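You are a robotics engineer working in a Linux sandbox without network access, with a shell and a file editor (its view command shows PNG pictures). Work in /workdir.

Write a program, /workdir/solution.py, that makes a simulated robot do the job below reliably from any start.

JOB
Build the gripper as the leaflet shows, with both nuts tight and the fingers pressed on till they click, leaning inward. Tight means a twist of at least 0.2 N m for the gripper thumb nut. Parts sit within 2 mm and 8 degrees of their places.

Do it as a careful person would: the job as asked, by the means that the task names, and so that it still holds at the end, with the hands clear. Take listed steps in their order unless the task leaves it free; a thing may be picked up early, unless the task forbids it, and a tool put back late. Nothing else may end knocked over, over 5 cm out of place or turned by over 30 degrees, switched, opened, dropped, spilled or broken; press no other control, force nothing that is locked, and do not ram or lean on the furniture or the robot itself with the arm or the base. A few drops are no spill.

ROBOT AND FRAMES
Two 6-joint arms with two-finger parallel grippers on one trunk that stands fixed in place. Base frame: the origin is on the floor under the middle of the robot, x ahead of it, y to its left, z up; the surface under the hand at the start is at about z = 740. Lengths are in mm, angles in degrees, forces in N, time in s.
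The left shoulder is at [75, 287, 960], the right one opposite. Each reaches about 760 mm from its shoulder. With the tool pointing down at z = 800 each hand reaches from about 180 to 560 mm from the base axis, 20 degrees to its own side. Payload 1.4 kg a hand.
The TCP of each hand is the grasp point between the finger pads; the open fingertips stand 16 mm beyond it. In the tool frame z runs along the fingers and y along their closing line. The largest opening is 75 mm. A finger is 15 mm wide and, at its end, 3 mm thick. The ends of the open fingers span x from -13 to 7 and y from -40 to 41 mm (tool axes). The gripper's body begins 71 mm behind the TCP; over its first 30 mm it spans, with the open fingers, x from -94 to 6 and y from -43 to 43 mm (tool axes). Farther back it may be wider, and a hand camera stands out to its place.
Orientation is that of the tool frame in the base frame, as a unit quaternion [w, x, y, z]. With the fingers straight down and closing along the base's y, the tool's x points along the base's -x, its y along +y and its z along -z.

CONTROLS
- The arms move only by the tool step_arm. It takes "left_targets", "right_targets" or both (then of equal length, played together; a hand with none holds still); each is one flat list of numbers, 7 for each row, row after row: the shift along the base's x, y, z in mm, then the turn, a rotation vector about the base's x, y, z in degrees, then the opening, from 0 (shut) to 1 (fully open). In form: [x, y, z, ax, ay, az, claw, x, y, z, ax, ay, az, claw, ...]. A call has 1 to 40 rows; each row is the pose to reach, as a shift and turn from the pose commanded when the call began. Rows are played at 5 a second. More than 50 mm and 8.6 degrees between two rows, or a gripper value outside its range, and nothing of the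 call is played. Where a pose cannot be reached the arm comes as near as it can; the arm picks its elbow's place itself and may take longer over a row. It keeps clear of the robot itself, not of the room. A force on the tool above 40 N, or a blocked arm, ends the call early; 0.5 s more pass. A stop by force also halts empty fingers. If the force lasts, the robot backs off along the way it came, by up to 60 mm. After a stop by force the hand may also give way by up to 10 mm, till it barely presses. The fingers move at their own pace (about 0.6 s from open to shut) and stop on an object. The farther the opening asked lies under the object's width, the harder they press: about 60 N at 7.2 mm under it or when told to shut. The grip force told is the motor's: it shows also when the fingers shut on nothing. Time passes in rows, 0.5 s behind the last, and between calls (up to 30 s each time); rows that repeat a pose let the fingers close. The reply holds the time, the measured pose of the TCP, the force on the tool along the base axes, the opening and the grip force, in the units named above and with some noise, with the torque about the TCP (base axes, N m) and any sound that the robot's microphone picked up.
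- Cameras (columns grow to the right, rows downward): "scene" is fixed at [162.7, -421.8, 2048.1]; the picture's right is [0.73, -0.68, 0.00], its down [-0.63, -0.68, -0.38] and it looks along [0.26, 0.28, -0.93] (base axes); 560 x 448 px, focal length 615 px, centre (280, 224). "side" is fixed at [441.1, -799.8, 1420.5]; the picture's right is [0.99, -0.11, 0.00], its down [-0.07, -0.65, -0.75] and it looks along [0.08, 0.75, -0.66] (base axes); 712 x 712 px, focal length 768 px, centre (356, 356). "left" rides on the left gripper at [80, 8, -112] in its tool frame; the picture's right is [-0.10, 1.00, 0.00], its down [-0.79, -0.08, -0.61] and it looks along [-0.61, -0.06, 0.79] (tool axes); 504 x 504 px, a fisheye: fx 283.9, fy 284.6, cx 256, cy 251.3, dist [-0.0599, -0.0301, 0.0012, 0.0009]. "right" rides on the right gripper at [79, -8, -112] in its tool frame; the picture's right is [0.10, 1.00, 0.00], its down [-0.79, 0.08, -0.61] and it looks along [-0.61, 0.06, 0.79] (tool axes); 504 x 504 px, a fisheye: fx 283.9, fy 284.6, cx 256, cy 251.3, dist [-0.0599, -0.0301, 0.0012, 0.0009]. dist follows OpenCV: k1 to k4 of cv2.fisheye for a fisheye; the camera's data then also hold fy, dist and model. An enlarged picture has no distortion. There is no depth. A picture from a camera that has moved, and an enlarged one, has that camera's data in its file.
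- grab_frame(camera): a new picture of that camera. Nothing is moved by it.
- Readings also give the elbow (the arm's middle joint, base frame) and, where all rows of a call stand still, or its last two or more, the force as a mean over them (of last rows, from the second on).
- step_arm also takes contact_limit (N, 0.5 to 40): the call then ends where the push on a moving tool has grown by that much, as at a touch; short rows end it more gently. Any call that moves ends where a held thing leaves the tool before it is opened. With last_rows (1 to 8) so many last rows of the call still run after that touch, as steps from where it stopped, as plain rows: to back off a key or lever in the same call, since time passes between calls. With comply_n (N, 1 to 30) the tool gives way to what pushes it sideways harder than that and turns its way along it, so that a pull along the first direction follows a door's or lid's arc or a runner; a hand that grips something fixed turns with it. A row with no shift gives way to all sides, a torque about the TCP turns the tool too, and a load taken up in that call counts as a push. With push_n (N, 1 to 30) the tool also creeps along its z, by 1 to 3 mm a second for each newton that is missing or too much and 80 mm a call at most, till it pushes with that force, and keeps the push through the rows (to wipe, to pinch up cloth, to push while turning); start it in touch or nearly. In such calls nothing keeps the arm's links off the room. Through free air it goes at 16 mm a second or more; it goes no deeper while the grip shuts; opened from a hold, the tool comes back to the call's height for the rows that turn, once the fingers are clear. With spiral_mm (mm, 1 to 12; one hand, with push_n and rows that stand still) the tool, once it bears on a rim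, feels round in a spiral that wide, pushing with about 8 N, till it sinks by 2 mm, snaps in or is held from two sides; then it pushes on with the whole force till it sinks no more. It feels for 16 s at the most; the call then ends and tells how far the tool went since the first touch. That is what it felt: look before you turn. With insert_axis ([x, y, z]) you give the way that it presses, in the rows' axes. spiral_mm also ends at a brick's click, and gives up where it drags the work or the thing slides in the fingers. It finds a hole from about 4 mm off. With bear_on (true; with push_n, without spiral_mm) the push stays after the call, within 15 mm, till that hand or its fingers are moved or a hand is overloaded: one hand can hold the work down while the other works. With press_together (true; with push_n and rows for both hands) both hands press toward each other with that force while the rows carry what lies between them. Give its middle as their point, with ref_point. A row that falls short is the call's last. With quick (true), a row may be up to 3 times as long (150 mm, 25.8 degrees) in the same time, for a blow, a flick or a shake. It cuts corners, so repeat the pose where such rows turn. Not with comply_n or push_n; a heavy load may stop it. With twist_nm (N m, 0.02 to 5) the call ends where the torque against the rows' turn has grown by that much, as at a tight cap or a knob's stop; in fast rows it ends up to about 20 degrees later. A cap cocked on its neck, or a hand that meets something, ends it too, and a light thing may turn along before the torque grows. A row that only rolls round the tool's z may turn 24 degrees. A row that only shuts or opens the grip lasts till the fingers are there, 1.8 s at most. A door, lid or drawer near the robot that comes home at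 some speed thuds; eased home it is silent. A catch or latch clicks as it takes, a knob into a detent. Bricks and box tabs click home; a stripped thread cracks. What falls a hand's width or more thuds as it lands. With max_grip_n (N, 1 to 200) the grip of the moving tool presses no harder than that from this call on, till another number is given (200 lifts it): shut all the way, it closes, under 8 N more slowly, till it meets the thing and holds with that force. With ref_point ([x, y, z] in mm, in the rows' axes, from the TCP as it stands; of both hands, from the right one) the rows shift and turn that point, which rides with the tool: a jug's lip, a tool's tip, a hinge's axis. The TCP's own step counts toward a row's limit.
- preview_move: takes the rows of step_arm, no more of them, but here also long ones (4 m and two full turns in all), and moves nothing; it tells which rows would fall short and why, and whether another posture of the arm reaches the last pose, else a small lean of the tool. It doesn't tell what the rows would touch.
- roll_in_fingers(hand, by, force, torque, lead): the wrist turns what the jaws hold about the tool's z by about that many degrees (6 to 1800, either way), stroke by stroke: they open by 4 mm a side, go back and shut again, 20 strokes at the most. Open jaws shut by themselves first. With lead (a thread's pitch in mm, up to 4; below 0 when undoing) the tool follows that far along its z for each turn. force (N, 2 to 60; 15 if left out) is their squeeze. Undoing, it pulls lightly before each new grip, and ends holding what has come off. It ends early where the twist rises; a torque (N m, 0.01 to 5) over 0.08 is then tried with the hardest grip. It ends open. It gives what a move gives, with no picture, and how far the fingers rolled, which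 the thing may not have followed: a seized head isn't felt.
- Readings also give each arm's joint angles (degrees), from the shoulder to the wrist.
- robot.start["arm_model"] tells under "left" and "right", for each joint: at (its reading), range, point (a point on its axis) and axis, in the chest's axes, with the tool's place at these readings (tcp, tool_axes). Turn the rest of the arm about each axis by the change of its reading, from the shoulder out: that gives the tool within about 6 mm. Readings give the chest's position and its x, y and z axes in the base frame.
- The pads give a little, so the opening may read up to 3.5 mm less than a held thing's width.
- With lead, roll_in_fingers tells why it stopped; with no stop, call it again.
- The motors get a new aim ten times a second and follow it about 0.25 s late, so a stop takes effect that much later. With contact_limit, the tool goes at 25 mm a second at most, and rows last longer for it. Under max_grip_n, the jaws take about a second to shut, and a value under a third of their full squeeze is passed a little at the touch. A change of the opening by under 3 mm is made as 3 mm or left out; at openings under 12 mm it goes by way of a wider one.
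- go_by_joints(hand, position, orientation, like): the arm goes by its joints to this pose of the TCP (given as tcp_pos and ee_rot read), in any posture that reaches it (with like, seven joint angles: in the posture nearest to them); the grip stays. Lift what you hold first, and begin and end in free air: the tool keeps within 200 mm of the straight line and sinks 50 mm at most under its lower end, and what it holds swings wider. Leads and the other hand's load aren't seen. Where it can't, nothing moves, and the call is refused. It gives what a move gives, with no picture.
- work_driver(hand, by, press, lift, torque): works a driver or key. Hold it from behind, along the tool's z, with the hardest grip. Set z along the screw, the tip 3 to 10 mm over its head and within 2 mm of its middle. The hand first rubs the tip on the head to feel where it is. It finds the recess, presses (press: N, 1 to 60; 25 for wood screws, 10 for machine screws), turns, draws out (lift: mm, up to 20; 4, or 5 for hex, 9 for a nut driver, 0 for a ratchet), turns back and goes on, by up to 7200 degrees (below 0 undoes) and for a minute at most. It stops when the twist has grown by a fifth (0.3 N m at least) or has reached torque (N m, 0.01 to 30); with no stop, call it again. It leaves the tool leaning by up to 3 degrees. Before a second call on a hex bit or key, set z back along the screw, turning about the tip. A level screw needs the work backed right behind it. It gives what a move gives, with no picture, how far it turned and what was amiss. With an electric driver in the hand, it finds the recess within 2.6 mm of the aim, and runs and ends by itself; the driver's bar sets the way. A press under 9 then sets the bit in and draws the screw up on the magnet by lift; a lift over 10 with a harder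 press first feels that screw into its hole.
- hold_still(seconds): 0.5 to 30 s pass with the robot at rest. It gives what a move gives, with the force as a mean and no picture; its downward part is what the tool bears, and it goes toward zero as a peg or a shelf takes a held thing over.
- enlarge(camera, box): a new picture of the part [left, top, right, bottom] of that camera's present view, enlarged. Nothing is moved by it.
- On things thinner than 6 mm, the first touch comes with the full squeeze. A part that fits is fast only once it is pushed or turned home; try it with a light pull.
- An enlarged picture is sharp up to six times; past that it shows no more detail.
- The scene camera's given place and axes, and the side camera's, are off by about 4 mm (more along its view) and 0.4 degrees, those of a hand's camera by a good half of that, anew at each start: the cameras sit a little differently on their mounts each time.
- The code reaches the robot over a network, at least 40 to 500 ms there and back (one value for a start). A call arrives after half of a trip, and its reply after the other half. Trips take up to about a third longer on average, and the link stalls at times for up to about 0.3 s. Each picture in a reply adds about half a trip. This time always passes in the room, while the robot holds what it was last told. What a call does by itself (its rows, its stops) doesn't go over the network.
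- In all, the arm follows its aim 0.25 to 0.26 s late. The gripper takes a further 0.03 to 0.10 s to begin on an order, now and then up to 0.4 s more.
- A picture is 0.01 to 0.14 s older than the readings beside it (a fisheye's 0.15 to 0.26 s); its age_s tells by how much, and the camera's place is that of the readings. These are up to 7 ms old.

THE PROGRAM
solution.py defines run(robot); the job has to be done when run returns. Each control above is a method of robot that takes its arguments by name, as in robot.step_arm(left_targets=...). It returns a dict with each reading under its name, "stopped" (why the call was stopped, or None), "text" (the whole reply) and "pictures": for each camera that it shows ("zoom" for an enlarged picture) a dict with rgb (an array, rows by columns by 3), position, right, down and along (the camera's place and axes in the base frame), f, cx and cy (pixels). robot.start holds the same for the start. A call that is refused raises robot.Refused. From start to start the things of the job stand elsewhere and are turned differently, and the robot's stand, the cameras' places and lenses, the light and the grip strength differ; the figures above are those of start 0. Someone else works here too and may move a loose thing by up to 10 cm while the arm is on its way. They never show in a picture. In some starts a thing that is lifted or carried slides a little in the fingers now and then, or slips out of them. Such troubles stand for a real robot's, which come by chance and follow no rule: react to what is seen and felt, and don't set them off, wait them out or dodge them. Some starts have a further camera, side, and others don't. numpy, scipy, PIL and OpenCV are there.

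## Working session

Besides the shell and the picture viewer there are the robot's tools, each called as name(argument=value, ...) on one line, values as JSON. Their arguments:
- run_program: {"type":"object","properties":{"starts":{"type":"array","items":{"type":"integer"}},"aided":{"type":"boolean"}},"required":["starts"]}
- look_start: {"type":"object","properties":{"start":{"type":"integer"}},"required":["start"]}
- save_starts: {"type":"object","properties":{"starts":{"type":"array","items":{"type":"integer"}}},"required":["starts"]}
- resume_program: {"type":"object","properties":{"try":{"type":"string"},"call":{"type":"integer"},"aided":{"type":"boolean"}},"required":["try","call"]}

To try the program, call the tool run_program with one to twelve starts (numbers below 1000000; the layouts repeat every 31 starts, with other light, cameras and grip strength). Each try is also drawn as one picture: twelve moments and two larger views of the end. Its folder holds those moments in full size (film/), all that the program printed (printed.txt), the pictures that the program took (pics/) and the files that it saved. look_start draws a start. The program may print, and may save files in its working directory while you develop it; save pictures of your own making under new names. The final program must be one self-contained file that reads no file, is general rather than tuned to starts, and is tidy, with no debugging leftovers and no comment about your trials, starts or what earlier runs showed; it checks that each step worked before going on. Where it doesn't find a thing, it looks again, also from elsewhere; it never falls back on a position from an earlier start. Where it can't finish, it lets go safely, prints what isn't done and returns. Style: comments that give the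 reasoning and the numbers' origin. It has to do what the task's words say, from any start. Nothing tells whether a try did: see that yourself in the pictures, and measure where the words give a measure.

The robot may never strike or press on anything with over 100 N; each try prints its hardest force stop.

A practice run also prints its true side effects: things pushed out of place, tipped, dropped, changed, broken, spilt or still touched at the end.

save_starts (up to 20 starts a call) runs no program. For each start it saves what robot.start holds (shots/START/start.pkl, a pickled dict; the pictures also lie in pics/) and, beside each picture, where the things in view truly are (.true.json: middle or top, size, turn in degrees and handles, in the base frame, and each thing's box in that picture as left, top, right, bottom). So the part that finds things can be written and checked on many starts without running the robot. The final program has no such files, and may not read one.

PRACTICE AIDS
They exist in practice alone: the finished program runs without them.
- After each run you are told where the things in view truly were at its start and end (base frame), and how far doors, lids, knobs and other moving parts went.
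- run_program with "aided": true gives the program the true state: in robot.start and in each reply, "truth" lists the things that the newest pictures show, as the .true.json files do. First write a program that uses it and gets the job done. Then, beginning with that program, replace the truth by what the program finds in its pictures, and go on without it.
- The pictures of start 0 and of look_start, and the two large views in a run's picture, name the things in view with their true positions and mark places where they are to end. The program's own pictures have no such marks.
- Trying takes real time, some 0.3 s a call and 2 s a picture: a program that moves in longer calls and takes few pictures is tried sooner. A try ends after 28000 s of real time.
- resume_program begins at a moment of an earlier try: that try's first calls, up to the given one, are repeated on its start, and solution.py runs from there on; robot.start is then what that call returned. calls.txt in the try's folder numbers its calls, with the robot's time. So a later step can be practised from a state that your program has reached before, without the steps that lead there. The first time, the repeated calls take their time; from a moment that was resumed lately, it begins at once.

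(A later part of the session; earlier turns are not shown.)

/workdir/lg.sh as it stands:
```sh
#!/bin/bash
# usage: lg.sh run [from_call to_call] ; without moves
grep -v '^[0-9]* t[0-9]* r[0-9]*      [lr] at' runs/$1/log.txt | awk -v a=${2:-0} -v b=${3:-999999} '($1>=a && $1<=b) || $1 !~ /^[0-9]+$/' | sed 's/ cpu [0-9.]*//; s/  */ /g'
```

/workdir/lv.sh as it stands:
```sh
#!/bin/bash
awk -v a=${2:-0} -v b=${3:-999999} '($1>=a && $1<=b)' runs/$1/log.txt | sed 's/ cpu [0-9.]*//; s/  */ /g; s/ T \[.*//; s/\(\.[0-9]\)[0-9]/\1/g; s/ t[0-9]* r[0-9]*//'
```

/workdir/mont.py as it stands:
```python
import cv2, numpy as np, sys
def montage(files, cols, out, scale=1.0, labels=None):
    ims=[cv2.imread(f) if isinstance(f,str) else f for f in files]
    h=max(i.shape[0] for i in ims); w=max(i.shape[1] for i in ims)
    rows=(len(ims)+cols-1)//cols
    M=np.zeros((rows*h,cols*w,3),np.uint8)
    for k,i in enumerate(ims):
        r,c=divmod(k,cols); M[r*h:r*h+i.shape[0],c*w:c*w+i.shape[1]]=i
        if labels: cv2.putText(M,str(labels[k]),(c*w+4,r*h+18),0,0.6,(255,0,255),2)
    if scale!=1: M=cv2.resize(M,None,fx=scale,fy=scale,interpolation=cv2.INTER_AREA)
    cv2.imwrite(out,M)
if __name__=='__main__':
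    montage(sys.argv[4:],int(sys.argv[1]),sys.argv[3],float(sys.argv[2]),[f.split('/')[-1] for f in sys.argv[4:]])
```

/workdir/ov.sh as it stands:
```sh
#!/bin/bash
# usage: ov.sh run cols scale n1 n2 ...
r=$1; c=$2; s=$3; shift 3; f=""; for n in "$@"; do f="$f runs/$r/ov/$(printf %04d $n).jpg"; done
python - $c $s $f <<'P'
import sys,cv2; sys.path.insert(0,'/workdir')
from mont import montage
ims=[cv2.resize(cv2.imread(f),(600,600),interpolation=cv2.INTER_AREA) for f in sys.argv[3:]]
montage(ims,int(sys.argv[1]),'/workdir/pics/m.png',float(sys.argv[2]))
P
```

```bash
cd /workdir; sed -i 's/(.left_.,.right_.,.chest./("stops so far","left_","right_","chest"/' dev.py; grep -n "stops so far" dev.py | cut -c1-120; sed -i 's/| sed /| grep -v "stops so far" | sed /' lv.sh lg.sh; cat > lz.sh <<'E'
#!/bin/bash
# compact moves: call, position, lead, force
./lv.sh "$@" | sed -E 's/ moved \[[^]]*\]//; s/ sd \[.*//; s/ [lr] at//' | cut -c1-130
E
chmod +x lz.sh; ./lz.sh 025_start993 1700 1724; ./lz.sh 025_start993 1893 1900;  ./lz.sh 025_start993 1962 1990; ./lz.sh 025_start994 1627 1650
```

```text
29:                    if not line.startswith(("stops so far","left_","right_","chest",'time_s','stopped','left joints a
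1700 [323.1 -2.3 897.3] aim+ [0.0 -0.2 -1.5] lead [-2.4 -0.5 -5.6] w 20.2 F [0.5 -0.4 1.2]
1701 [322.5 -2.9 895.6] aim+ [-0.1 -0.5 -1.5] lead [-2.2 -0.3 -5.4] w 20.2 F [1.0 0.2 1.5]
1702 [322.3 -3.0 894.5] aim+ [0.1 -0.1 -1.5] lead [-1.9 -0.2 -5.9] w 20.2 F [1.3 1.2 2.7]
1703 [322.3 -3.0 894.3] aim+ [0.3 -0.0 -1.0] lead [-1.7 -0.2 -6.7] w 20.2 F [2.5 2.6 3.6]
1704 [322.5 -3.0 894.2] aim+ [0.3 -0.0 -0.8] lead [-1.6 -0.2 -7.5] w 20.2 F [3.0 3.2 4.6]
1705 [322.5 -3.0 894.2] aim+ [0.2 -0.0 -0.7] lead [-1.4 -0.3 -8.3] w 20.2 F [3.0 3.9 5.3]
1706 [322.5 -3.0 894.2] aim+ [0.2 -0.0 -0.7] lead [-1.2 -0.3 -9.0] w 20.2 F [3.6 4.0 5.8]
1707 [322.4 -3.0 894.0] aim+ [0.2 -0.0 -0.7] lead [-1.2 -0.2 -9.7] w 20.2 F [4.2 5.6 5.5]
1708 [322.4 -3.2 893.9] aim+ [-0.1 -0.1 -3.5] lead [-1.3 -0.1 -13.2] w 20.2 F [5.0 7.5 8.7]
1709 [322.6 -3.4 893.7] aim+ [-0.1 -0.1 -3.5] lead [-1.0 -0.6 -16.6] w 20.2 F [5.6 6.3 10.4]
1710 [322.3 -3.6 893.7] aim+ [-0.1 -0.1 -3.5] lead [-1.1 -0.4 -19.8] w 20.2 F [3.5 4.0 10.1]
1711 [322.4 -3.5 893.5] aim+ [-0.1 -0.1 -3.4] lead [-1.3 -0.6 -23.0] w 20.2 F [2.9 2.8 10.3]
1712 m402 tip +0 held q 0.6 n 72 d [-0.0 0.0 -0.0 -0.1 0.0 0.0]
1712 m403 body +12 q 0.6 n 110 d [0.0 -0.2 -0.3 -0.1 0.0 -0.2]
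1712 m404 finger +0 q 0.5 n 129 d [0.0 -0.1 -0.1 -0.0 0.0 -0.0]
1712 touched tip [-1.6 -0.4 17.7 0.6 -0.5 0.1]
1713 [321.9 -3.2 893.7] aim+ [-0.0 -0.0 -0.0] lead [-1.8 0.2 -22.8] w 20.2 F [1.5 3.8 9.9]
1714 [322.3 -3.4 894.2] aim+ [0.6 0.5 10.7] lead [-0.8 0.3 -12.5] w 20.2 F [-3.5 -4.4 3.3]
1715 [322.3 -3.2 894.2] aim+ [0.5 0.2 -0.7] lead [-0.5 0.6 -13.2] w 20.2 F [-3.9 -3.9 3.5]
1716 [322.4 -2.9 894.0] aim+ [0.5 0.1 -0.7] lead [-0.6 0.9 -13.9] w 20.2 F [-6.7 -6.9 3.5]
1717 [322.4 -3.1 894.0] aim+ [-0.1 -0.1 -3.5] lead [-0.3 0.5 -17.4] w 20.2 F [-2.1 -1.9 6.9]
1718 [322.3 -3.3 893.8] aim+ [-0.1 -0.1 -3.5] lead [-0.3 0.4 -20.8] w 20.2 F [2.0 1.1 8.4]
1719 [322.2 -3.3 893.6] aim+ [-0.1 -0.1 -3.5] lead [-0.7 0.5 -24.1] w 20.2 F [3.5 5.4 11.6]
1720 [322.1 -3.4 893.4] aim+ [-0.2 -0.1 -3.5] lead [-0.9 0.4 -27.6] w 20.2 F [4.4 5.0 12.3]
1721 m405 tip +0 held q 0.6 n 73 d [0.0 0.0 -0.1 -0.1 0.0 0.0]
1721 m406 body +12 q 0.6 n 112 d [-0.0 -0.2 -0.3 -0.1 0.0 -0.2]
1721 m407 finger +0 q 0.5 n 155 d [0.1 -0.1 -0.2 -0.0 0.0 -0.0]
1721 touched tip [-1.4 -0.4 17.8 0.6 -0.9 0.2]
1722 [322.3 -2.7 894.1] aim+ [0.0 -0.0 -0.0] lead [-1.1 0.2 -27.7] w 20.2 F [-1.0 -0.2 10.5]
1723 [322.3 -2.4 894.2] aim+ [0.7 0.6 10.3] lead [-0.4 0.4 -17.7] w 20.2 F [-6.5 -6.6 4.3]
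1724 [322.3 -2.4 894.3] aim+ [0.6 -0.4 -0.8] lead [-0.1 0.3 -18.6] w 20.2 F [-0.9 -0.8 6.9]
1893 [323.6 -1.4 872.4] aim+ [-0.5 -0.6 -3.9] lead [-8.8 -2.1 -39.4] w 20.6 F [1.7 1.0 17.3]
1893 press 17.3 [0.3 0.4 -0.2 0.0 -0.0 0.0] 20.6
1894 [323.6 -1.6 872.1] aim+ [-0.5 -0.6 -3.9] lead [-9.3 -2.5 -43.2] w 20.6 F [2.0 1.7 19.2]
1894 press 19.2 [0.3 0.1 -0.5 0.0 -0.1 0.0] 20.6
1895 [323.3 -1.8 872.2] aim+ [-0.5 -0.5 -3.9] lead [-9.6 -2.9 -47.1] w 20.6 F [3.7 4.9 20.8]
1895 press 20.8 [0.0 -0.0 -0.3 0.4 -0.3 0.0] 20.6
1896 [323.2 -2.0 872.1] aim+ [-0.4 -0.4 -3.9] lead [-10.2 -2.9 -50.7] w 20.6 F [2.9 2.4 22.2]
1896 press 22.2 [-0.0 -0.2 -0.5 0.6 -0.6 0.0] 20.6
1897 [323.3 -1.4 873.2] aim+ [7.6 7.0 48.9] lead [-3.1 4.0 -2.9] w 20.6 F [0.1 0.9 0.4]
1898 [323.6 -1.5 873.3] aim+ [0.0 0.0 0.0] lead [-2.6 3.3 -3.0] w 37.5 F [-2.7 -4.0 -0.8]
1899 [323.7 -1.3 873.6] aim+ [0.0 0.0 4.0] lead [-2.6 3.2 0.6] w 37.5 F [-2.9 -3.7 -1.4]
1900 [323.2 -1.8 878.7] aim+ [-0.0 -0.1 8.7] lead [-2.4 3.6 4.0] w 37.5 F [-2.2 -3.2 -1.8]
1962 [311.6 -29.7 894.8] aim+ [-0.4 0.2 -1.5] lead [-0.3 3.5 -4.7] w 12.3 F [-1.9 -2.0 2.3]
1963 [311.6 -29.6 894.7] aim+ [-0.3 0.2 -1.5] lead [-0.7 3.7 -6.1] w 12.3 F [-1.2 -0.5 1.9]
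1964 [311.9 -29.3 894.4] aim+ [-0.3 0.1 -1.5] lead [-1.4 3.5 -7.3] w 12.3 F [0.5 -0.8 1.7]
1965 [312.1 -29.1 892.3] aim+ [-0.5 -0.0 -1.5] lead [-2.0 3.1 -6.6] w 12.3 F [0.2 -1.1 2.4]
1966 [312.3 -29.0 887.1] aim+ [-0.1 -0.0 -3.5] lead [-2.2 3.0 -4.9] w 12.3 F [1.7 0.4 3.5]
1967 [312.4 -28.9 884.8] aim+ [-0.0 -0.0 -3.5] lead [-2.3 2.9 -6.1] w 12.3 F [0.2 -0.1 2.3]
1968 [312.4 -28.9 881.1] aim+ [-0.1 -0.0 -3.5] lead [-2.4 2.9 -5.9] w 12.3 F [-0.6 0.9 1.3]
1969 [312.4 -28.9 879.1] aim+ [-0.0 -0.0 -1.9] lead [-2.4 2.8 -5.9] w 12.3 F [-0.4 1.2 1.9]
1970 [312.6 -28.7 876.6] aim+ [-0.0 -0.0 -1.5] lead [-2.7 2.6 -5.0] w 12.3 F [-0.4 -0.5 1.0]
1971 [312.5 -28.6 875.3] aim+ [-0.1 -0.0 -1.5] lead [-2.9 2.8 -5.2] w 12.3 F [0.7 0.8 2.0]
1972 [312.4 -28.6 874.9] aim+ [-0.0 -0.0 -1.5] lead [-2.5 2.3 -6.2] w 12.3 F [-0.1 0.7 2.3]
1973 [312.3 -28.6 874.6] aim+ [-0.0 -0.0 -1.5] lead [-2.6 2.3 -7.5] w 12.3 F [1.1 2.6 4.3]
1974 [312.3 -28.5 874.5] aim+ [-0.0 -0.0 -1.5] lead [-2.6 2.3 -8.9] w 12.3 F [3.2 3.0 5.6]
1975 [312.2 -28.5 874.5] aim+ [-0.0 -0.0 -1.5] lead [-2.5 2.0 -10.4] w 12.3 F [1.6 0.8 6.4]
1976 [312.1 -28.4 874.5] aim+ [-0.0 -0.0 -1.5] lead [-2.8 2.1 -12.0] w 12.3 F [3.5 2.4 7.1]
1977 m483 tip +0 held q 0.8 n 41 d [0.1 -0.0 -0.0 -0.2 -0.5 0.1]
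1977 m484 body +13 q 0.5 n 188 d [0.8 -0.0 -0.2 -0.0 0.0 -0.1]
1977 m485 finger +0 q 0.7 n 119 d [0.1 0.8 0.0 0.0 -0.0 0.0]
1977 touched tip [0.3 0.0 -0.3 0.0 -0.4 0.3]
1978 [312.0 -28.4 874.7] aim+ [0.0 0.0 0.0] lead [-2.6 1.9 -11.9] w 12.2 F [2.6 0.1 5.3]
1979 [311.9 -28.4 874.6] aim+ [-0.3 -0.0 -3.9] lead [-2.7 1.7 -15.9] w 12.2 F [2.3 1.2 8.0]
1979 press 8.0 [0.0 -0.0 -0.2 -0.0 -0.0 -0.0] 12.2
1980 [311.8 -28.4 874.1] aim+ [-0.2 -0.1 -3.9] lead [-2.9 1.6 -19.6] w 12.2 F [3.0 0.9 9.9]
1980 press 9.9 [-0.0 -0.1 -0.6 0.1 -0.2 0.0] 12.2
1981 [311.7 -28.3 874.0] aim+ [-0.1 -0.1 -3.9] lead [-3.0 1.4 -23.5] w 12.2 F [4.2 2.5 13.2]
1981 press 13.2 [-0.1 -0.0 -0.7 0.1 -0.2 0.0] 12.2
1982 [311.7 -28.1 874.0] aim+ [-0.1 -0.2 -3.9] lead [-3.1 0.9 -27.4] w 12.2 F [4.1 2.2 15.0]
1982 press 15.0 [-0.1 0.2 -0.7 0.3 -0.3 0.0] 12.2
1983 [311.4 -27.9 874.2] aim+ [-0.2 -0.3 -3.9] lead [-3.2 0.5 -31.4] w 12.2 F [4.7 2.3 16.1]
1983 press 16.1 [-0.4 0.4 -0.5 0.6 -0.4 0.0] 12.2
1984 [311.2 -27.6 874.1] aim+ [-0.1 -0.5 -3.9] lead [-3.1 -0.1 -35.1] w 12.2 F [2.9 0.4 18.9]
1984 press 18.9 [-0.6 0.7 -0.7 0.8 -0.5 0.0] 12.2
1985 [310.9 -27.3 873.9] aim+ [0.0 -0.6 -3.8] lead [-3.2 -0.8 -38.8] w 12.2 F [2.1 -0.3 21.0]
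1985 press 21.0 [-0.8 1.0 -0.8 1.0 -0.5 0.0] 12.2
1986 [310.5 -26.8 873.9] aim+ [0.1 -0.9 -3.8] lead [-3.2 -1.6 -42.6] w 12.2 F [-0.3 -2.4 21.4]
1986 press 21.4 [-1.3 1.4 -0.8 1.1 -0.4 0.1] 12.2
1987 [310.4 -26.5 873.8] aim+ [0.3 -1.2 -3.8] lead [-2.9 -2.9 -46.4] w 12.2 F [0.6 -1.4 22.4]
1987 press 22.4 [-1.4 1.7 -0.9 1.2 -0.4 0.1] 12.2
1988 [309.9 -25.8 874.6] aim+ [2.7 6.7 45.3] lead [-0.0 3.3 -1.9] w 12.2 F [-3.5 -4.5 0.5]
1989 [310.4 -26.0 873.9] aim+ [0.0 0.0 0.0] lead [-0.2 3.4 -0.9] w 20.2 F [-2.8 -3.2 0.0]
1990 [310.3 -26.0 874.6] aim+ [0.0 -0.0 4.0] lead [0.0 3.3 2.2] w 20.2 F [-3.1 -3.2 -0.7]
1627 [307.3 21.0 895.8] aim+ [0.1 0.8 0.0] lead [-1.4 0.1 -1.6] w 20.4 F [-4.4 -3.8 -1.7]
1628 [308.8 23.4 896.5] aim+ [-0.0 0.8 0.0] lead [-3.0 -1.3 -2.4] w 20.4 F [-4.3 -4.7 -1.0]
1629 [308.5 23.8 896.6] aim+ [-1.0 -0.6 -0.0] lead [-3.4 -2.5 -2.4] w 20.4 F [0.5 -0.1 1.1]
1630 [308.3 23.5 896.0] aim+ [-0.8 -0.8 -0.0] lead [-3.9 -2.5 -1.3] w 20.4 F [2.4 3.4 3.2]
1631 [308.1 23.1 895.7] aim+ [-0.7 -0.6 -1.5] lead [-4.5 -3.0 -2.8] w 20.4 F [3.3 3.9 2.7]
1632 [308.0 22.8 895.6] aim+ [-0.6 -0.4 -1.5] lead [-5.0 -3.3 -4.2] w 20.4 F [3.4 4.2 3.0]
1633 [307.7 22.9 895.5] aim+ [-0.5 -0.2 -1.3] lead [-5.3 -3.6 -5.6] w 20.4 F [3.5 4.5 3.4]
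1634 [307.8 22.9 895.5] aim+ [-0.4 -0.3 -1.3] lead [-5.8 -3.9 -6.8] w 20.4 F [4.3 4.0 4.7]
1635 [307.5 22.8 895.6] aim+ [-0.4 -0.3 -1.2] lead [-6.0 -4.2 -8.2] w 20.4 F [3.6 3.7 5.5]
1636 [307.5 22.7 895.5] aim+ [-0.2 -0.2 -1.3] lead [-6.3 -4.3 -9.4] w 20.4 F [3.6 4.6 5.5]
1637 m349 tip +0 held q 0.6 n 47 d [-0.0 3.0 -4.8 -13.4 -0.0 -0.5]
1637 m350 body +12 q 0.5 n 179 d [-0.4 0.0 -0.1 -0.0 0.0 -0.1]
1637 m351 finger +0 q 0.5 n 160 d [0.0 -0.0 -0.1 0.0 -0.0 -0.0]
1637 touched tip [1.4 1.1 13.6 -12.7 -0.4 -0.0]
1638 [305.5 20.2 891.4] aim+ [0.0 0.0 0.0] lead [-4.1 -1.9 -5.1] w 20.4 F [-1.2 -1.8 0.9]
1639 [305.4 20.4 890.5] aim+ [1.6 1.7 -3.9] lead [-2.5 -0.4 -8.2] w 20.4 F [-4.0 -5.6 1.0]
1639 press 1.0 [-2.7 -2.7 -4.5 -0.5 0.2 -0.3] 20.4
1640 [305.5 20.3 889.4] aim+ [1.6 1.6 -4.0] lead [-1.2 0.9 -11.3] w 20.4 F [-3.7 -4.8 1.9]
1640 press 1.9 [-2.6 -2.8 -5.7 -0.7 0.2 -0.3] 20.4
1641 [305.7 20.8 888.4] aim+ [1.5 1.6 -4.0] lead [0.0 2.4 -14.5] w 20.4 F [-3.7 -5.3 2.9]
1641 press 2.9 [-2.5 -2.3 -6.7 -0.9 0.4 -0.3] 20.4
1642 [305.8 21.0 888.2] aim+ [1.4 1.3 -3.9] lead [1.3 3.5 -18.2] w 20.4 F [-1.5 -0.9 6.5]
1642 press 6.5 [-2.3 -2.1 -6.9 -0.9 0.4 -0.3] 20.4
1643 [305.9 21.1 887.3] aim+ [1.3 1.2 -3.9] lead [1.9 4.9 -21.3] w 20.4 F [-3.1 -5.2 6.7]
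1643 press 6.7 [-2.2 -2.0 -7.8 -0.9 0.4 -0.3] 20.4
1644 [305.7 21.5 886.6] aim+ [1.2 1.0 -3.9] lead [2.4 6.3 -24.5] w 20.4 F [-3.0 -4.2 8.6]
1644 press 8.6 [-2.5 -1.6 -8.5 -0.9 0.4 -0.3] 20.4
1645 [305.8 21.5 886.0] aim+ [1.3 0.8 -3.9] lead [3.7 7.0 -27.9] w 20.4 F [-3.6 -4.2 8.1]
1645 press 8.1 [-2.3 -1.6 -9.1 -0.9 0.4 -0.3] 20.4
1646 [306.2 22.1 885.4] aim+ [1.2 0.8 -3.9] lead [4.6 7.6 -31.1] w 20.4 F [-2.5 -1.5 11.0]
1646 press 11.0 [-2.0 -1.1 -9.6 -0.8 0.4 -0.2] 20.4
1647 [306.5 22.2 885.1] aim+ [1.0 0.4 -3.9] lead [5.4 7.9 -34.7] w 20.4 F [-0.4 0.2 12.9]
1647 press 12.9 [-1.7 -1.0 -10.0 -0.8 0.3 -0.3] 20.4
1648 [306.5 22.5 884.1] aim+ [0.8 0.3 -3.9] lead [6.3 8.4 -37.6] w 20.4 F [-0.5 2.9 15.5]
1648 press 15.5 [-1.7 -0.6 -10.9 -0.6 0.2 -0.2] 20.4
1649 [306.5 22.4 883.4] aim+ [0.7 0.1 -3.9] lead [7.1 8.5 -40.8] w 20.4 F [-1.5 0.3 17.7]
1649 press 17.7 [-1.7 -0.7 -11.7 -0.6 0.2 -0.2] 20.4
1650 [306.8 22.6 882.8] aim+ [0.7 0.1 -3.9] lead [7.5 8.4 -44.2] w 20.4 F [-1.4 -0.4 18.1]
1650 press 18.1 [-1.3 -0.5 -12.3 -0.5 0.2 -0.2] 20.4
```

```bash
cd /workdir; ./lg.sh 025_start993 1649 1900 | grep -vE "body|press" | sed 's/ t[0-9]* r[0-9]*//' | cut -c1-130 | awk 'NR<=22 || /held|touched/' | head -70; ./ov.sh 025_start993 4 0.8 389 390 391 392 396 399 401 402
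```

```text
1649 m385 finger +0 q 0.73 n 223 d [-0.06 -0.13 -0.04 -0.07 -0.07 -0.07] sd [0.12 0.22 0.47] sw 1.1%
1649 BUILT finger True [0.06 -0.29 0.05 -0.39 -0.08 0.21] True
1649 CHECKPOINT 1649 step 13 tip 1
1649 PLAN tip right cost 1.76 width 21.00 goal 0 tilt 0.03 0.63
1651 m386 tip +0 q 0.73 n 106 d [-4.00 0.84 -0.94 -0.04 0.09 1.14] sd [0.13 0.22 0.40] sw -1.4%
1658 m387 tip +0 q 0.70 n 140 d [-0.38 0.19 -0.77 -0.07 0.09 -0.02] sd [0.12 0.20 0.31] sw -1.2%
1663 m388 tip +0 q 0.68 n 140 d [-0.10 -0.01 -0.56 -0.08 0.05 -0.02] sd [0.11 0.19 0.27] sw -1.1%
1675 m389 tip +0 held q 0.55 n 72 d [-0.01 0.02 -0.08 0.14 -0.13 -0.13] sd [0.11 0.31 0.46] sw 0.9%
1675 CHECKPOINT 1675 held tip
1677 m391 slider +0 NONE d [0.00 0.00 0.00 0.00 0.00 0.00] sd [0.20 0.23 0.38] sw 0.4%
1677 m392 slider +0 q 0.47 n 12 d [0.10 -0.41 0.01 -0.04 -0.02 -0.05] sd [0.20 0.20 0.38] sw -0.0%
1677 m393 finger +0 q 0.60 n 239 d [-0.16 0.01 -0.12 -0.06 -0.04 0.08] sd [0.20 0.19 0.43] sw -0.7%
1677 m394 finger +0 q 0.61 n 266 d [0.00 0.50 -0.17 -0.02 0.09 0.08] sd [0.19 0.14 0.47] sw 1.0%
1678 m395 tip +0 held q 0.67 n 72 d [0.50 1.88 -1.80 2.74 -0.85 0.07] sd [0.13 0.32 0.45] sw 1.1%
1683 m396 tip +0 held q 0.61 n 72 d [-0.04 0.12 -0.16 -0.15 0.03 0.01] sd [0.10 0.22 0.34] sw 1.2%
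1683 m398 finger +0 q 0.67 n 195 d [-0.00 -0.04 -0.11 -0.13 -0.00 -0.02] sd [0.12 0.19 0.36] sw -0.6%
1692 m399 tip +0 held q 0.63 n 72 d [-0.04 0.03 -0.01 -0.03 0.04 0.03] sd [0.08 0.18 0.29] sw 1.3%
1692 m401 finger +0 q 0.63 n 151 d [-0.01 -0.09 -0.15 -0.10 -0.01 0.03] sd [0.11 0.18 0.31] sw -0.5%
1712 m402 tip +0 held q 0.62 n 72 d [-0.04 0.02 -0.05 -0.13 0.08 0.01] sd [0.11 0.24 0.40] sw 1.3%
1712 m404 finger +0 q 0.59 n 129 d [0.06 -0.11 -0.18 -0.09 0.00 -0.01] sd [0.12 0.18 0.29] sw -0.4%
1712 touched tip [-1.60 -0.41 17.75 0.60 -0.56 0.14]
1721 m405 tip +0 held q 0.61 n 73 d [0.01 0.05 -0.10 -0.12 0.00 0.04] sd [0.12 0.25 0.41] sw 1.3%
1721 touched tip [-1.45 -0.49 17.89 0.63 -0.98 0.23]
1731 m408 tip +0 held q 0.62 n 73 d [-0.10 -0.11 0.29 0.15 0.09 0.08] sd [0.11 0.25 0.41] sw 1.3%
1731 touched tip [-1.00 -0.59 18.26 0.61 -0.23 0.69]
1743 m411 tip +0 held q 0.62 n 74 d [-0.03 -0.08 0.04 -0.06 0.04 -0.03] sd [0.12 0.25 0.41] sw 1.3%
1743 touched tip [-0.54 -0.59 17.78 1.06 -0.56 0.29]
1754 m414 tip +0 held q 0.61 n 74 d [-0.04 -0.09 0.19 0.04 -0.11 -0.09] sd [0.12 0.24 0.41] sw 1.3%
1754 touched tip [-0.07 -0.59 18.14 0.41 -0.33 -0.32]
1762 m422 tip +0 held q 0.64 n 74 d [-0.00 0.05 -0.12 0.23 0.07 0.07] sd [0.09 0.19 0.32] sw 1.3%
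1767 m423 tip +0 held q 0.61 n 74 d [0.04 0.04 -0.11 -0.04 -0.07 -0.04] sd [0.08 0.16 0.27] sw 1.3%
1771 m426 tip +0 held q 0.63 n 73 d [-0.00 0.03 -0.02 -0.01 -0.00 0.04] sd [0.07 0.15 0.24] sw 1.3%
1785 m429 tip +0 held q 0.58 n 73 d [0.01 0.11 -0.13 -0.37 0.14 0.13] sd [0.11 0.23 0.39] sw 1.3%
1785 touched tip [-0.62 -1.24 17.95 -0.05 -0.03 0.27]
1800 m432 tip +0 held q 0.57 n 74 d [0.00 -0.09 0.05 -0.03 -0.11 -0.05] sd [0.12 0.24 0.41] sw 1.3%
1800 touched tip [-0.51 -0.77 17.80 0.19 -0.95 0.05]
1810 m435 tip +0 held q 0.66 n 89 d [-0.49 -1.64 1.05 -5.76 1.68 -0.69] sd [0.13 0.26 0.51] sw 1.3%
1810 touched tip [-1.31 -3.32 18.93 -5.74 1.25 -0.42]
1821 m438 tip +0 held q 0.69 n 73 d [-0.05 -0.46 0.51 0.22 -0.30 -0.11] sd [0.12 0.28 0.40] sw 1.3%
1821 touched tip [-0.84 -3.15 18.83 -0.57 0.02 -0.25]
1829 m441 tip +0 held q 0.69 n 76 d [-0.00 -0.24 0.36 0.05 -0.17 -0.07] sd [0.12 0.27 0.39] sw 1.2%
1829 touched tip [-0.28 -2.55 18.81 -0.62 -0.11 -0.65]
1837 m449 tip +0 held q 0.69 n 78 d [0.02 -0.09 0.09 -0.01 0.01 -0.12] sd [0.09 0.21 0.30] sw 1.2%
1844 m450 tip +0 held q 0.68 n 77 d [0.02 -0.02 0.00 0.05 0.04 -0.03] sd [0.08 0.19 0.25] sw 1.2%
1853 m453 tip +0 held q 0.68 n 77 d [-0.01 -0.08 0.10 0.06 -0.04 -0.00] sd [0.07 0.17 0.23] sw 1.2%
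1891 m456 tip +0 held q 0.69 n 78 d [-0.25 -0.55 0.86 -1.00 0.71 -0.09] sd [0.11 0.25 0.35] sw 1.2%
1891 touched tip [0.13 -0.38 -0.21 -0.07 -0.35 -0.20]
```

View /workdir/pics/m.png

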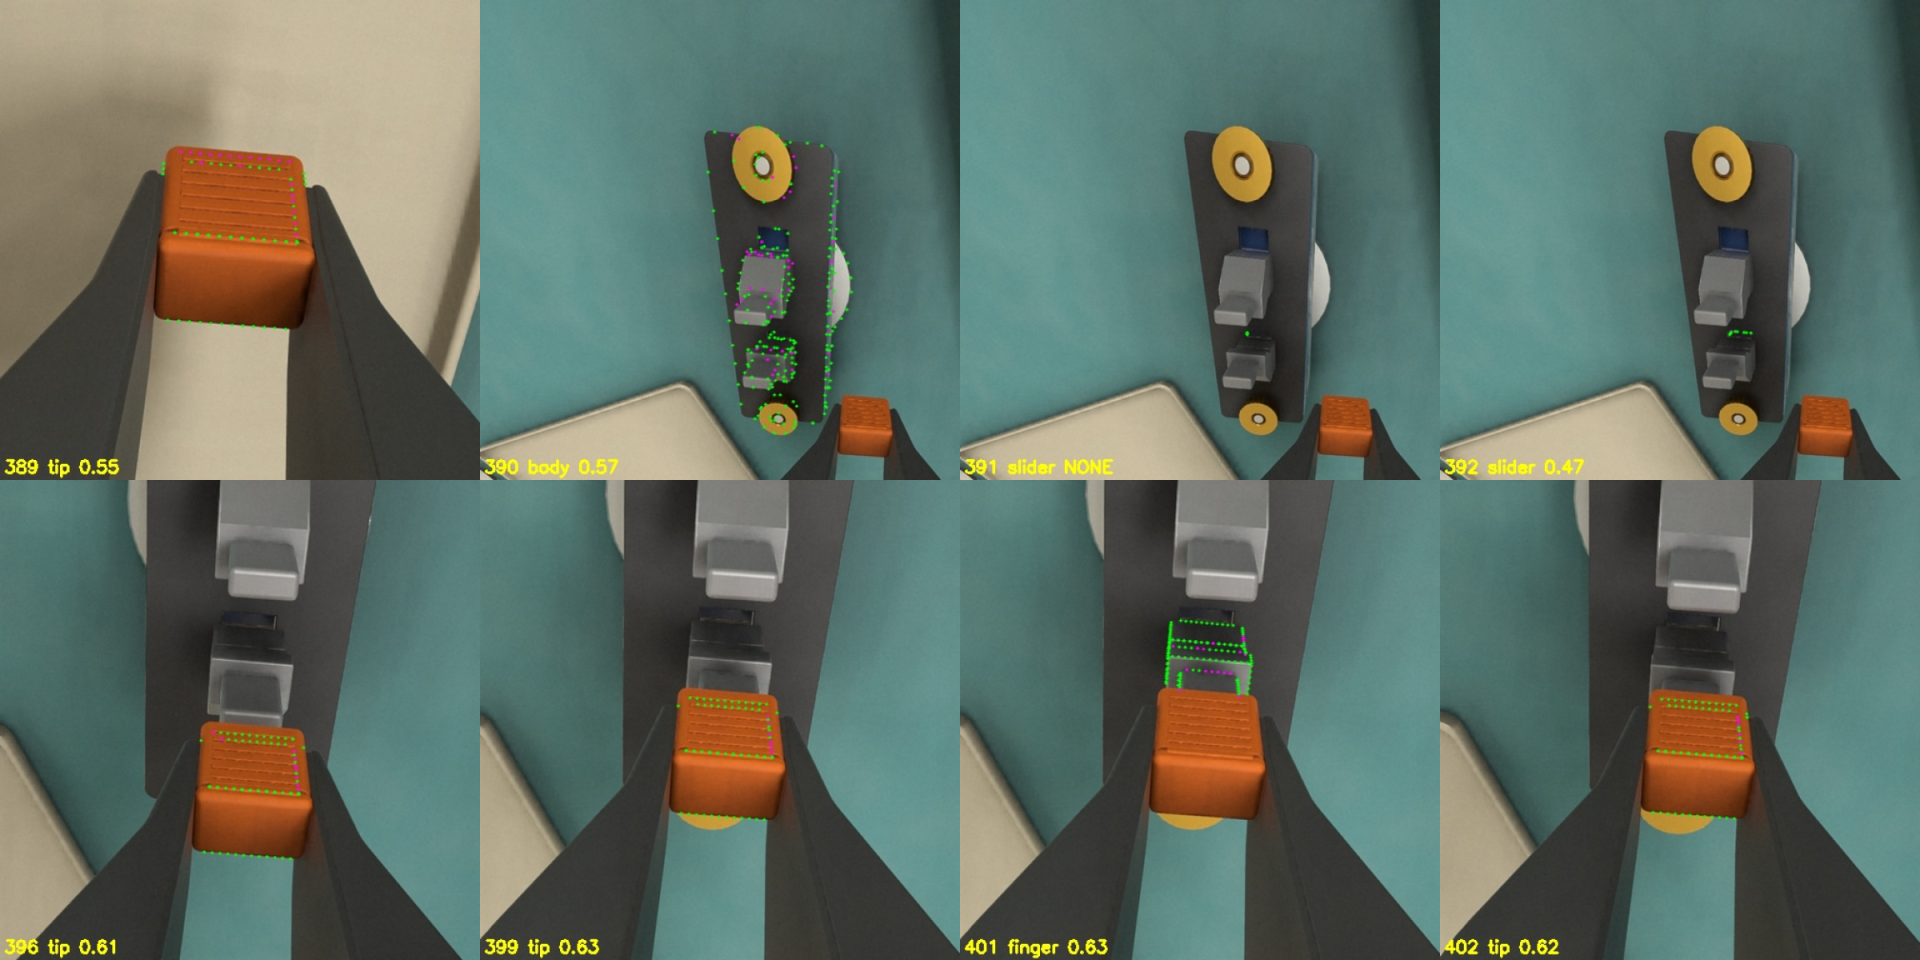

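```bash
cd /workdir; cat src/c_view.py; sed -n 75,190p src/b_shape.py
```

```text
from b_shape import *
# ---------------------------------------------------------------------------------------------
# Pictures, and the fit of shapes to the edges in them
# ---------------------------------------------------------------------------------------------
class Picture:
    """A picture with its lens. Points are given to it in the camera's frame (right, down, along)."""

    def __init__(self, data):
        self.rgb = np.asarray(data["rgb"])
        self.size = np.array(self.rgb.shape[1::-1])
        axes = np.c_[data["right"], data["down"], data["along"]]
        self.told = pose(data["position"], Rotation.from_matrix(axes).as_matrix())
        self.focal = np.array([data["f"], data.get("fy", data["f"])], float)
        # The given centre counts from the picture's corner, pixel numbers from a pixel's middle.
        self.centre = np.array([data["cx"], data["cy"]], float) - 0.5
        self.dist = data.get("dist")
        self.is_fisheye = data.get("model") == "fisheye"
        self._tones, self._maps = None, {}

    def project(self, points):
        flat = points[..., :2] / np.maximum(points[..., 2:], 1e-3)
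        if self.is_fisheye:
            radius = np.maximum(np.linalg.norm(flat, axis=-1, keepdims=True), 1e-9)
            angle = np.arctan(radius)
            flat = flat / radius * angle * np.polyval([*self.dist[::-1], 1], angle ** 2)
        return flat * self.focal + self.centre

    def shows(self, pixels, margin=3):
        inside = np.all((pixels >= margin) & (pixels <= self.size - 1 - margin), -1)
        if self.is_fisheye:      # its picture is round
            inside &= np.linalg.norm((pixels - self.centre) / self.focal, axis=-1) < 0.9
        return inside

    def rays(self, pixels):
        """For a picture without distortion."""
        flat = (np.asarray(pixels, float) - self.centre) / self.focal
        return np.concatenate([flat, np.ones_like(flat[..., :1])], -1)

    @property
    def tones(self):
        """Brightness and two colour differences. The offset of 25 keeps the grain of dark parts
        down where a slope is taken as a share of the brightness."""
        if self._tones is None:
            r, g, b = cv2.split(self.rgb.astype(np.float32))
            tones = cv2.merge([(r + g + b) / 3 + 25, 0.8 * (r - g), 0.8 * (b - g)])
            self._tones = cv2.GaussianBlur(tones, (0, 0), 0.7)
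        return self._tones

    def edge_maps(self, shrink):
        """For eight directions, how sure an edge across it is (0 to 1), in the shrunk picture."""
        if shrink not in self._maps:
            small = cv2.resize(self.tones, None, fx=1 / shrink, fy=1 / shrink,
                               interpolation=cv2.INTER_AREA)
            gx, gy = (cv2.Sobel(small, cv2.CV_32F, *d, scale=1 / 8) for d in ((1, 0), (0, 1)))
            xx, xy, yy = ((a * b).sum(2) / small[..., 0] ** 2
                          for a, b in ((gx, gx), (gx, gy), (gy, gy)))
            maps = []
            for angle in np.arange(8) * np.pi / 8:
                c, s = np.float32(np.cos(angle)), np.float32(np.sin(angle))
                across = np.sqrt(np.maximum(c * c * xx + 2 * c * s * xy + s * s * yy, 0))
                along = np.sqrt(np.maximum(s * s * xx - 2 * c * s * xy + c * c * yy, 0))
                step = np.maximum(across - 1.5 * along, 0)
                sure = step ** 2 / (step ** 2 + 0.02 ** 2)
                # Less what is usual round there: a patch full of edges matches nothing in special.
                maps.append(cv2.GaussianBlur(sure, (0, 0), 0.7) - 0.7 * cv2.blur(sure, (11, 11)))
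            self._maps[shrink] = np.array(maps)
        return self._maps[shrink]

    def find_edges(self, pixels, normals, reach):
        """The peaks of the colour's slope along each normal, within reach pixels:
        their offsets and strengths (0 to 1), both of shape (points, candidates)."""
        steps = np.arange(-reach - 2, reach + 3, dtype=np.float32)
        tangents = normals[:, ::-1] * [1, -1]
        profile = 0
        for aside in (-1.5, 0, 1.5):
            at = (pixels + aside * tangents)[:, None] + steps[:, None] * normals[:, None]
            profile = profile + cv2.remap(self.tones, at.astype(np.float32), None, cv2.INTER_LINEAR,
                                          borderMode=cv2.BORDER_REPLICATE) / 3
        slope = np.linalg.norm(profile[:, 2:] - profile[:, :-2], axis=2) / 2
        before, here, after = slope[:, :-2], slope[:, 1:-1], slope[:, 2:]
        is_peak = (here > before) & (here >= after)
        offsets = steps[2:-2] + 0.5 * (before - after) / np.minimum(before - 2 * here + after, -1e-6)
        here = here / profile[:, 2:-2, 0]
        strengths = here ** 2 / (here ** 2 + 0.015 ** 2) * (0.6 + 0.4 * here / (here + 0.08))
        return np.where(is_peak, offsets, 0), strengths * is_peak


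class Edges:
    """The edges of some shapes that a picture should show.

    parts is a list of (shape, pose) in one frame, which lies at where in the camera's frame.
    screens, in the camera's frame, only hide; they are grown by margin, being less sure."""

    def __init__(self, picture, where, parts, screens=(), margin=1.0, most=500):
        eye = inv(where)[:3, 3]
        found = []
        for number, (shape, place) in enumerate(parts):
            points, keen, faces = shape.edge_points(apply(inv(place), eye))
            found.append(np.c_[apply(place, points), shape.tangents @ place[:3, :3].T,
                               apply(place, keen), np.full(len(points), number),
                               np.arange(len(points))][faces])
        found = np.vstack(found)
        ahead = apply(where, found[:, :3])
        found = found[picture.shows(picture.project(ahead)) & (ahead[:, 2] > 20)
                      & (unit(ahead)[:, 2] > 0.35)]
        found = found[np.linspace(0, len(found) - 1, min(len(found), 2 * most)).astype(int)]
        self.in_frame = len(found)
        for group, frame, grow in ((parts, np.eye(4), -0.3), (screens, where, margin)):
            for shape, place in group:
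                back = inv(place) @ frame
                found = found[~shape.hides(apply(back, eye), apply(back, found[:, 6:9]), grow)]
        # An edge seen nearly end on gives no direction.
        found = found[np.abs(np.sum(unit(found[:, :3] - eye) * found[:, 3:6], 1)) < 0.97]
        self.picture, self.points, self.tangents = picture, found[:, :3], found[:, 3:6]
        self.part, self.index = found[:, 9], found[:, 10]

    def __len__(self):
        return len(self.points)

    def project(self, where):
        """Their pixels and their normals in the picture."""
        pixels = self.picture.project(apply(where, self.points))
        along = self.picture.project(apply(where, self.points + 0.1 * self.tangents)) - pixels
        return pixels, unit(along[:, ::-1] * [1, -1])

    def rates(self, where, normals, about):
        """Pixels along the normals for each mm and degree that the shapes move in their frame."""
        pixels = self.picture.project(apply(where, self.points))
        per_mm = np.stack([np.sum((self.picture.project(apply(where, self.points + 0.01 * axis))
                                   - pixels) * normals, 1) / 0.01 for axis in (X, Y, Z)], 1)
        return np.c_[per_mm, np.radians(np.cross(self.points - about, per_mm))]

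    def match(self, where, spread):
        """For each edge, the offset in pixels to the picture's edge that is likely the same,
        when they are some spread pixels apart, and how much to trust it (0 to 1)."""
        pixels, normals = self.project(where)
        offsets, strengths = self.picture.find_edges(pixels, normals, int(np.ceil(2.5 * spread)))
        odds = strengths * np.exp(-0.5 * (offsets / spread) ** 2)
        total = odds.sum(1)
        offset = (odds * offsets).sum(1) / np.maximum(total, 1e-9)
        return offset, total / (total + 0.15), odds.max(1), normals

    def shift_scores(self, where, shrink, reach):
        """How well the edges match at each shift of up to reach pixels of the shrunk picture."""
        pixels, normals = self.project(where)
        maps = np.pad(self.picture.edge_maps(shrink), ((0, 0), (reach, reach), (reach, reach)))
        cells = np.round((pixels + 0.5) / shrink - 0.5).astype(int)
        cells = np.clip(cells, 0, np.array(maps.shape[:0:-1]) - 2 * reach - 1)
        channels = np.round(np.arctan2(normals[:, 1], normals[:, 0]) / (np.pi / 8)).astype(int) % 8
        windows = np.lib.stride_tricks.sliding_window_view(maps, (2 * reach + 1,) * 2, (1, 2))
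        return windows[channels, cells[:, 1], cells[:, 0]].mean(0)


class Fit:
    """A pose found in pictures. quality (0 to 1) is the share of its edges that were found."""

    def __init__(self, where, offset, information, quality, count):
        self.where, self.offset, self.information = where, offset, information
        self.quality, self.count = quality, count


def refine(pictures, where, parts, screens, doubt, about, offset=np.zeros(6), spreads=(4, 3, 2, 1.3)):
    """Pulls the parts onto the pictures' edges. The pictures are of one camera at one place.

    doubt is the 6 x 6 covariance of the parts' displacement from where, about that point."""
    prior = np.linalg.inv(doubt)
    information, quality = np.zeros((6, 6)), np.zeros(1)
    for number, spread in enumerate(spreads):
        if number in (0, len(spreads) - 1):
            now = where @ displaced(offset, about)
            seen = [e for e in (Edges(p, now, parts, screens) for p in pictures) if len(e) >= 6]
        for _ in range(2 if seen else 0):
            now = where @ displaced(offset, about)
            information, pull, quality = np.zeros((6, 6)), np.zeros(6), []
            for edges in seen:
                miss, trust, sure, normals = edges.match(now, spread)
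                rates = edges.rates(now, normals, about)
                # Neighbours on an edge share their errors, so many points count as some 60.
                trust = trust * min(1.0, 60 / len(edges)) / (0.4 * spread) ** 2
                information += rates.T @ (rates * trust[:, None])
                pull += rates.T @ (miss * trust)
                quality.append(sure)
            offset = offset + 1.2 * np.linalg.solve(information + prior, pull - prior @ offset)
            quality = np.concatenate(quality)
    return Fit(where @ displaced(offset, about), offset, information, float(quality.mean()),
               len(quality))


def locate(pictures, where, parts, screens, doubt, about, tries=3):
    """Like refine, but first searches all that the doubt allows, in the first picture."""
    picture = pictures[0]
    edges = Edges(picture, where, parts, screens, most=150)
    if len(edges) < 6:
        return Fit(where, np.zeros(6), np.zeros((6, 6)), 0.0, 0)
    # What each of six independent one-sigma displacements does in the picture: a shift of the
    # whole, which is searched at once, and a rest, whose largest two ways are tried step by step.
    root = np.linalg.cholesky(doubt)
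    flow = np.stack([edges.rates(where, np.tile(axis, (len(edges), 1)), about) @ root
                     for axis in np.eye(2)], 1)
    shift = flow.mean(0)
    unshift = shift.T @ np.linalg.inv(shift @ shift.T + 0.25 * np.eye(2))
    rest = (flow @ (np.eye(6) - unshift @ shift)).reshape(-1, 6) / np.sqrt(len(edges))
    _, sizes, ways = np.linalg.svd(rest, full_matrices=False)
    pixels, _ = edges.project(where)
    span = 3 * np.linalg.norm(shift, axis=1).max()
    shrink = int(np.clip(round(max(span / 30, np.ptp(pixels, axis=0).max() / 110)), 1, 5))
    reach = int(np.clip(span / shrink + 2, 3, 45))
    cells = np.stack(np.meshgrid(*[np.arange(-reach, reach + 1)] * 2), -1) * shrink
    counts = [int(min(limit, 2.6 * size / (1.3 * shrink))) for size, limit in zip(sizes, (6, 2))]
    peaks = []
    for a in np.arange(-counts[0], counts[0] + 1) * 2.6 / (counts[0] + 0.5):
        for b in np.arange(-counts[1], counts[1] + 1) * 2.6 / (counts[1] + 0.5):
            base = (np.eye(6) - unshift @ shift) @ (a * ways[0] + b * ways[1])
            sigmas = base + cells @ unshift.T
            scores = edges.shift_scores(where @ displaced(root @ base, about), shrink, reach)
            scores = (scores - 0.004 * np.sum(sigmas ** 2, -1)).astype(np.float32)
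            is_peak = scores >= cv2.dilate(scores, np.ones((5, 5)))
            for k in np.argsort(-scores[is_peak])[:2]:
                peaks.append((scores[is_peak][k], sigmas[is_peak][k]))
    peaks.sort(key=lambda peak: -peak[0])
    starts = []
    for score, sigmas in peaks:
        apart = [np.sqrt(np.mean((flow @ (sigmas - other)) ** 2)) for other in starts]
        if len(starts) < tries and score > 0.7 * peaks[0][0] and min(apart, default=99) > 2.5 * shrink:
            starts.append(sigmas)
    spreads = (2 * shrink + 2, 1.5 * shrink + 1.5, shrink + 1, 2, 1.3)
    fits = [refine(pictures, where, parts, screens, doubt, about, root @ sigmas, spreads)
            for sigmas in starts or [np.zeros(6)]]
    return max(fits, key=lambda fit: fit.quality - 0.003 * fit.offset @ np.linalg.solve(doubt, fit.offset))


def box(x0, x1, y0, y1, z0, z1, corner=0.0, fillet=0.0, frame=np.eye(4)):
    return Prism([[x0, y0], [x1, y0], [x1, y1], [x0, y1]], z0, z1, corner, fillet, frame)


def cylinder(x, y, diameter, z0, z1, fillet=0.0):
    count = int(np.clip(2 * diameter, 16, 40))
    angles = np.arange(count) * 2 * np.pi / count
    radius = diameter / 2 / np.cos(np.pi / count)
    outline = np.c_[x + radius * np.cos(angles), y + radius * np.sin(angles)]
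    return Prism(outline, z0, z1, 0.0, fillet, is_round=True)


class Shape:
    """seams are prisms whose level edges show as lines on a flat face."""

    def __init__(self, solids, holes=(), seams=(), pitch=2.0):
        self.solids, self.holes = list(solids), list(holes)
        self.corners = np.vstack([s.corners for s in self.solids])
        self.middle = (self.corners.min(0) + self.corners.max(0)) / 2
        self.half = np.ptp(self.corners, axis=0) / 2
        self.radius = np.linalg.norm(self.corners - self.middle, axis=1).max()
        rows = np.vstack([p.edges(pitch) for p in self.solids + self.holes])
        of_hole = np.arange(len(rows)) >= sum(len(p.edges(pitch)) for p in self.solids)
        # Round a true edge, matter fills clearly more or clearly less than half of a small circle.
        angles = np.radians(np.arange(2.5, 360, 5))
        across = np.cross(rows[:, 3:6], rows[:, 6:9])
        probes = rows[:, None, :3] + 0.2 * (np.cos(angles)[:, None] * rows[:, None, 6:9]
                                            + np.sin(angles)[:, None] * across[:, None])
        filled = self.contains(probes).mean(1)
        is_outline = rows[:, 13] != 0
        keep = np.where(is_outline, ~of_hole, (np.abs(filled - 0.5) > 0.04) & (filled % 1 > 0))
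        sharp = ~is_outline & (of_hole | (filled > 0.5))
        rows[sharp, 12] = 0
        rows = np.c_[rows, sharp][keep]
        for seam in seams:
            lines = seam.edges(pitch)
            lines = lines[np.abs(lines[:, 9:12] @ seam.frame[:3, 2]) > 0.9]
            rows = np.vstack([rows, np.c_[lines, np.ones(len(lines))]])
        self.points, self.tangents, self.n1, self.n2 = np.split(rows[:, :12], 4, 1)
        self.radii, self.side, self.sharp = rows[:, 12], rows[:, 13], rows[:, 14] > 0
        self.skin = self.points[self.side == 0]
        # A hole's walls are those of its faces that have matter behind them.
        self.walls = []
        for hole in self.holes:
            middle = hole.corners.mean(0)
            behind = middle + hole.normals * (hole.offsets - hole.normals @ middle + 0.2)[:, None]
            is_wall = self.contains(behind)
            self.walls.append((hole.normals[is_wall], hole.offsets[is_wall]))

    def contains(self, points):
        inside = np.any([s.depth(points) > 0 for s in self.solids], 0)
        for hole in self.holes:
            inside &= hole.depth(points) < 0
        return inside

    def distance(self, points):
        """How far points lie outside, at least; negative inside."""
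        outside = np.min([-s.depth(points) for s in self.solids], 0)
        for normals, offsets in self.walls:
            outside = np.maximum(outside, np.min(offsets - points @ normals.T, -1))
        return outside

    def hides(self, eye, points, grow=-0.3):
        """Which of the points can't be seen from the eye; both are in the shape's frame."""
        ways = points - eye
        hidden = np.zeros(len(points), bool)
        to_middle = self.middle - eye
        near = np.linalg.norm(np.cross(unit(ways), to_middle), axis=1) < self.radius + grow + 1
        if not near.any():
            return hidden
        ways = ways[near]
        voids = [hole.crossing(eye, ways, max(grow, 0) + 0.3) for hole in self.holes]
        for solid in self.solids:
            enter, leave = solid.crossing(eye, ways, grow)
            enter, leave = np.maximum(enter, 0), np.minimum(leave, 1)
            blocked = enter < leave
            for void_enter, void_leave in voids:
                blocked &= (enter < void_enter) | (leave > void_leave)
            hidden[near] |= blocked
        return hidden

    def edge_points(self, eye):
        """Where each edge shows to an eye, where it would if not rounded, and if it faces the eye."""
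        view = unit(eye - self.points)
        facing1, facing2 = np.sum(view * self.n1, 1), np.sum(view * self.n2, 1)
        grazing = unit(np.cross(self.tangents, view))
        outward = unit(self.n1 + self.n2)
        is_round = self.side != 0
        sign = np.where(is_round, self.side, np.sign(np.sum(grazing * outward, 1)))
        is_outline = is_round | ((facing1 > 0) != (facing2 > 0))
        # A rounded edge is a cylinder: its outline lies where the view grazes it.
        to_axis = outward / np.sum(outward * self.n1, 1, keepdims=True) * ~is_round[:, None]
        way = np.where(is_outline[:, None], grazing * sign[:, None], outward)
        points = self.points + self.radii[:, None] * (way - to_axis)
        # Within the outline, a well rounded edge shows only as a gleam, whose place shifts.
        faces = is_round | self.sharp | ((np.maximum(facing1, facing2) > 0.02)
                                         & (is_outline | (self.radii < 1.1)))
        return points, np.where(is_round[:, None], points, self.points), faces


def clearance(these, those, enough=10.0):
    """The least gap between two lists of (shape, pose), or enough if it is wider."""
    least = enough
    for a, at_a in these:
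        for b, at_b in those:
            b_in_a = inv(at_a) @ at_b
            if norm(apply(b_in_a, b.middle) - a.middle) > a.radius + b.radius + least:
                continue
            for one, other, place in ((a, b, b_in_a), (b, a, inv(b_in_a))):
                points = apply(place, other.skin)
                points = points[np.all(np.abs(points - one.middle) < one.half + least, 1)]
                if len(points):
                    least = min(least, one.distance(points).min())
    return least
```

```bash
cd /workdir; ls runs/025_start993/ runs/025_start993/pics | head -30; ls runs/025_start993/pics | wc -l; du -sh runs/025_start993; sed -n 1670,1680p runs/025_start993/calls.txt | cut -c1-200
```

```text
runs/025_start993/:
calls.txt
ck
film
film.png
joints.txt
log.txt
ov
pics
printed.txt
solution.py

runs/025_start993/pics:
000_left.json
000_left.png
000_right.json
000_right.png
000_scene.json
000_scene.png
000_side.json
000_side.png
001_scene.json
001_scene.png
005_scene.json
005_scene.png
006_zoom.json
006_zoom.png
007_zoom.json
007_zoom.png
008_zoom.json
706
392M	runs/025_start993
1670 1970.1 s step_arm
1671 1971.1 s step_arm
1672 1972.2 s step_arm
1673 1973.3 s step_arm
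1674 1974.2 s step_arm
1675 1974.4 s enlarge
1676 1981.4 s step_arm
1677 1981.6 s enlarge
1678 1982.2 s enlarge
1679 1984.1 s step_arm
1680 1985.0 s step_arm
```

```bash
cd /workdir; ls runs/025_start993/pics | grep -E "^16[5-9]" | grep png | tr '\n' ' '; ls runs/025_start993/pics | tail -5; cat > v2.py <<'E'
import sys,cv2,glob
from mont import montage
run=sys.argv[1]; ims=[]
for n in sys.argv[4:]:
    f=glob.glob('runs/%s/pics/%03d_*.png'%(run,int(n)))
    im=cv2.resize(cv2.imread(f[0]),(900,900),interpolation=cv2.INTER_CUBIC); cv2.putText(im,n,(5,25),0,0.9,(0,255,255),2); ims.append(im)
montage(ims,int(sys.argv[2]),'pics/m.png',float(sys.argv[3]))
E
grep -n enlarge runs/025_start993/calls.txt | awk -F: '$1>1640 && $1<1700' | tr '\n' ' '
```

```text
1657_zoom.png 1666_zoom.png 1678_zoom.png 167_zoom.png 1686_zoom.png 1693_zoom.png 993_zoom.png
994_zoom.json
994_zoom.png
996_zoom.json
996_zoom.png
1648:1648 1944.8 s enlarge 1649:1649 1945.4 s enlarge 1651:1651 1951.4 s enlarge 1658:1658 1957.3 s enlarge 1663:1663 1961.3 s enlarge 1675:1675 1974.4 s enlarge 1677:1677 1981.6 s enlarge 1678:1678 1982.2 s enlarge 1683:1683 1987.0 s enlarge 1692:1692 1994.9 s enlarge 
```

```bash
cd /workdir; python v2.py 025_start993 2 0.9 1666 1678 1686 1693
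```

```text
(no output)
```

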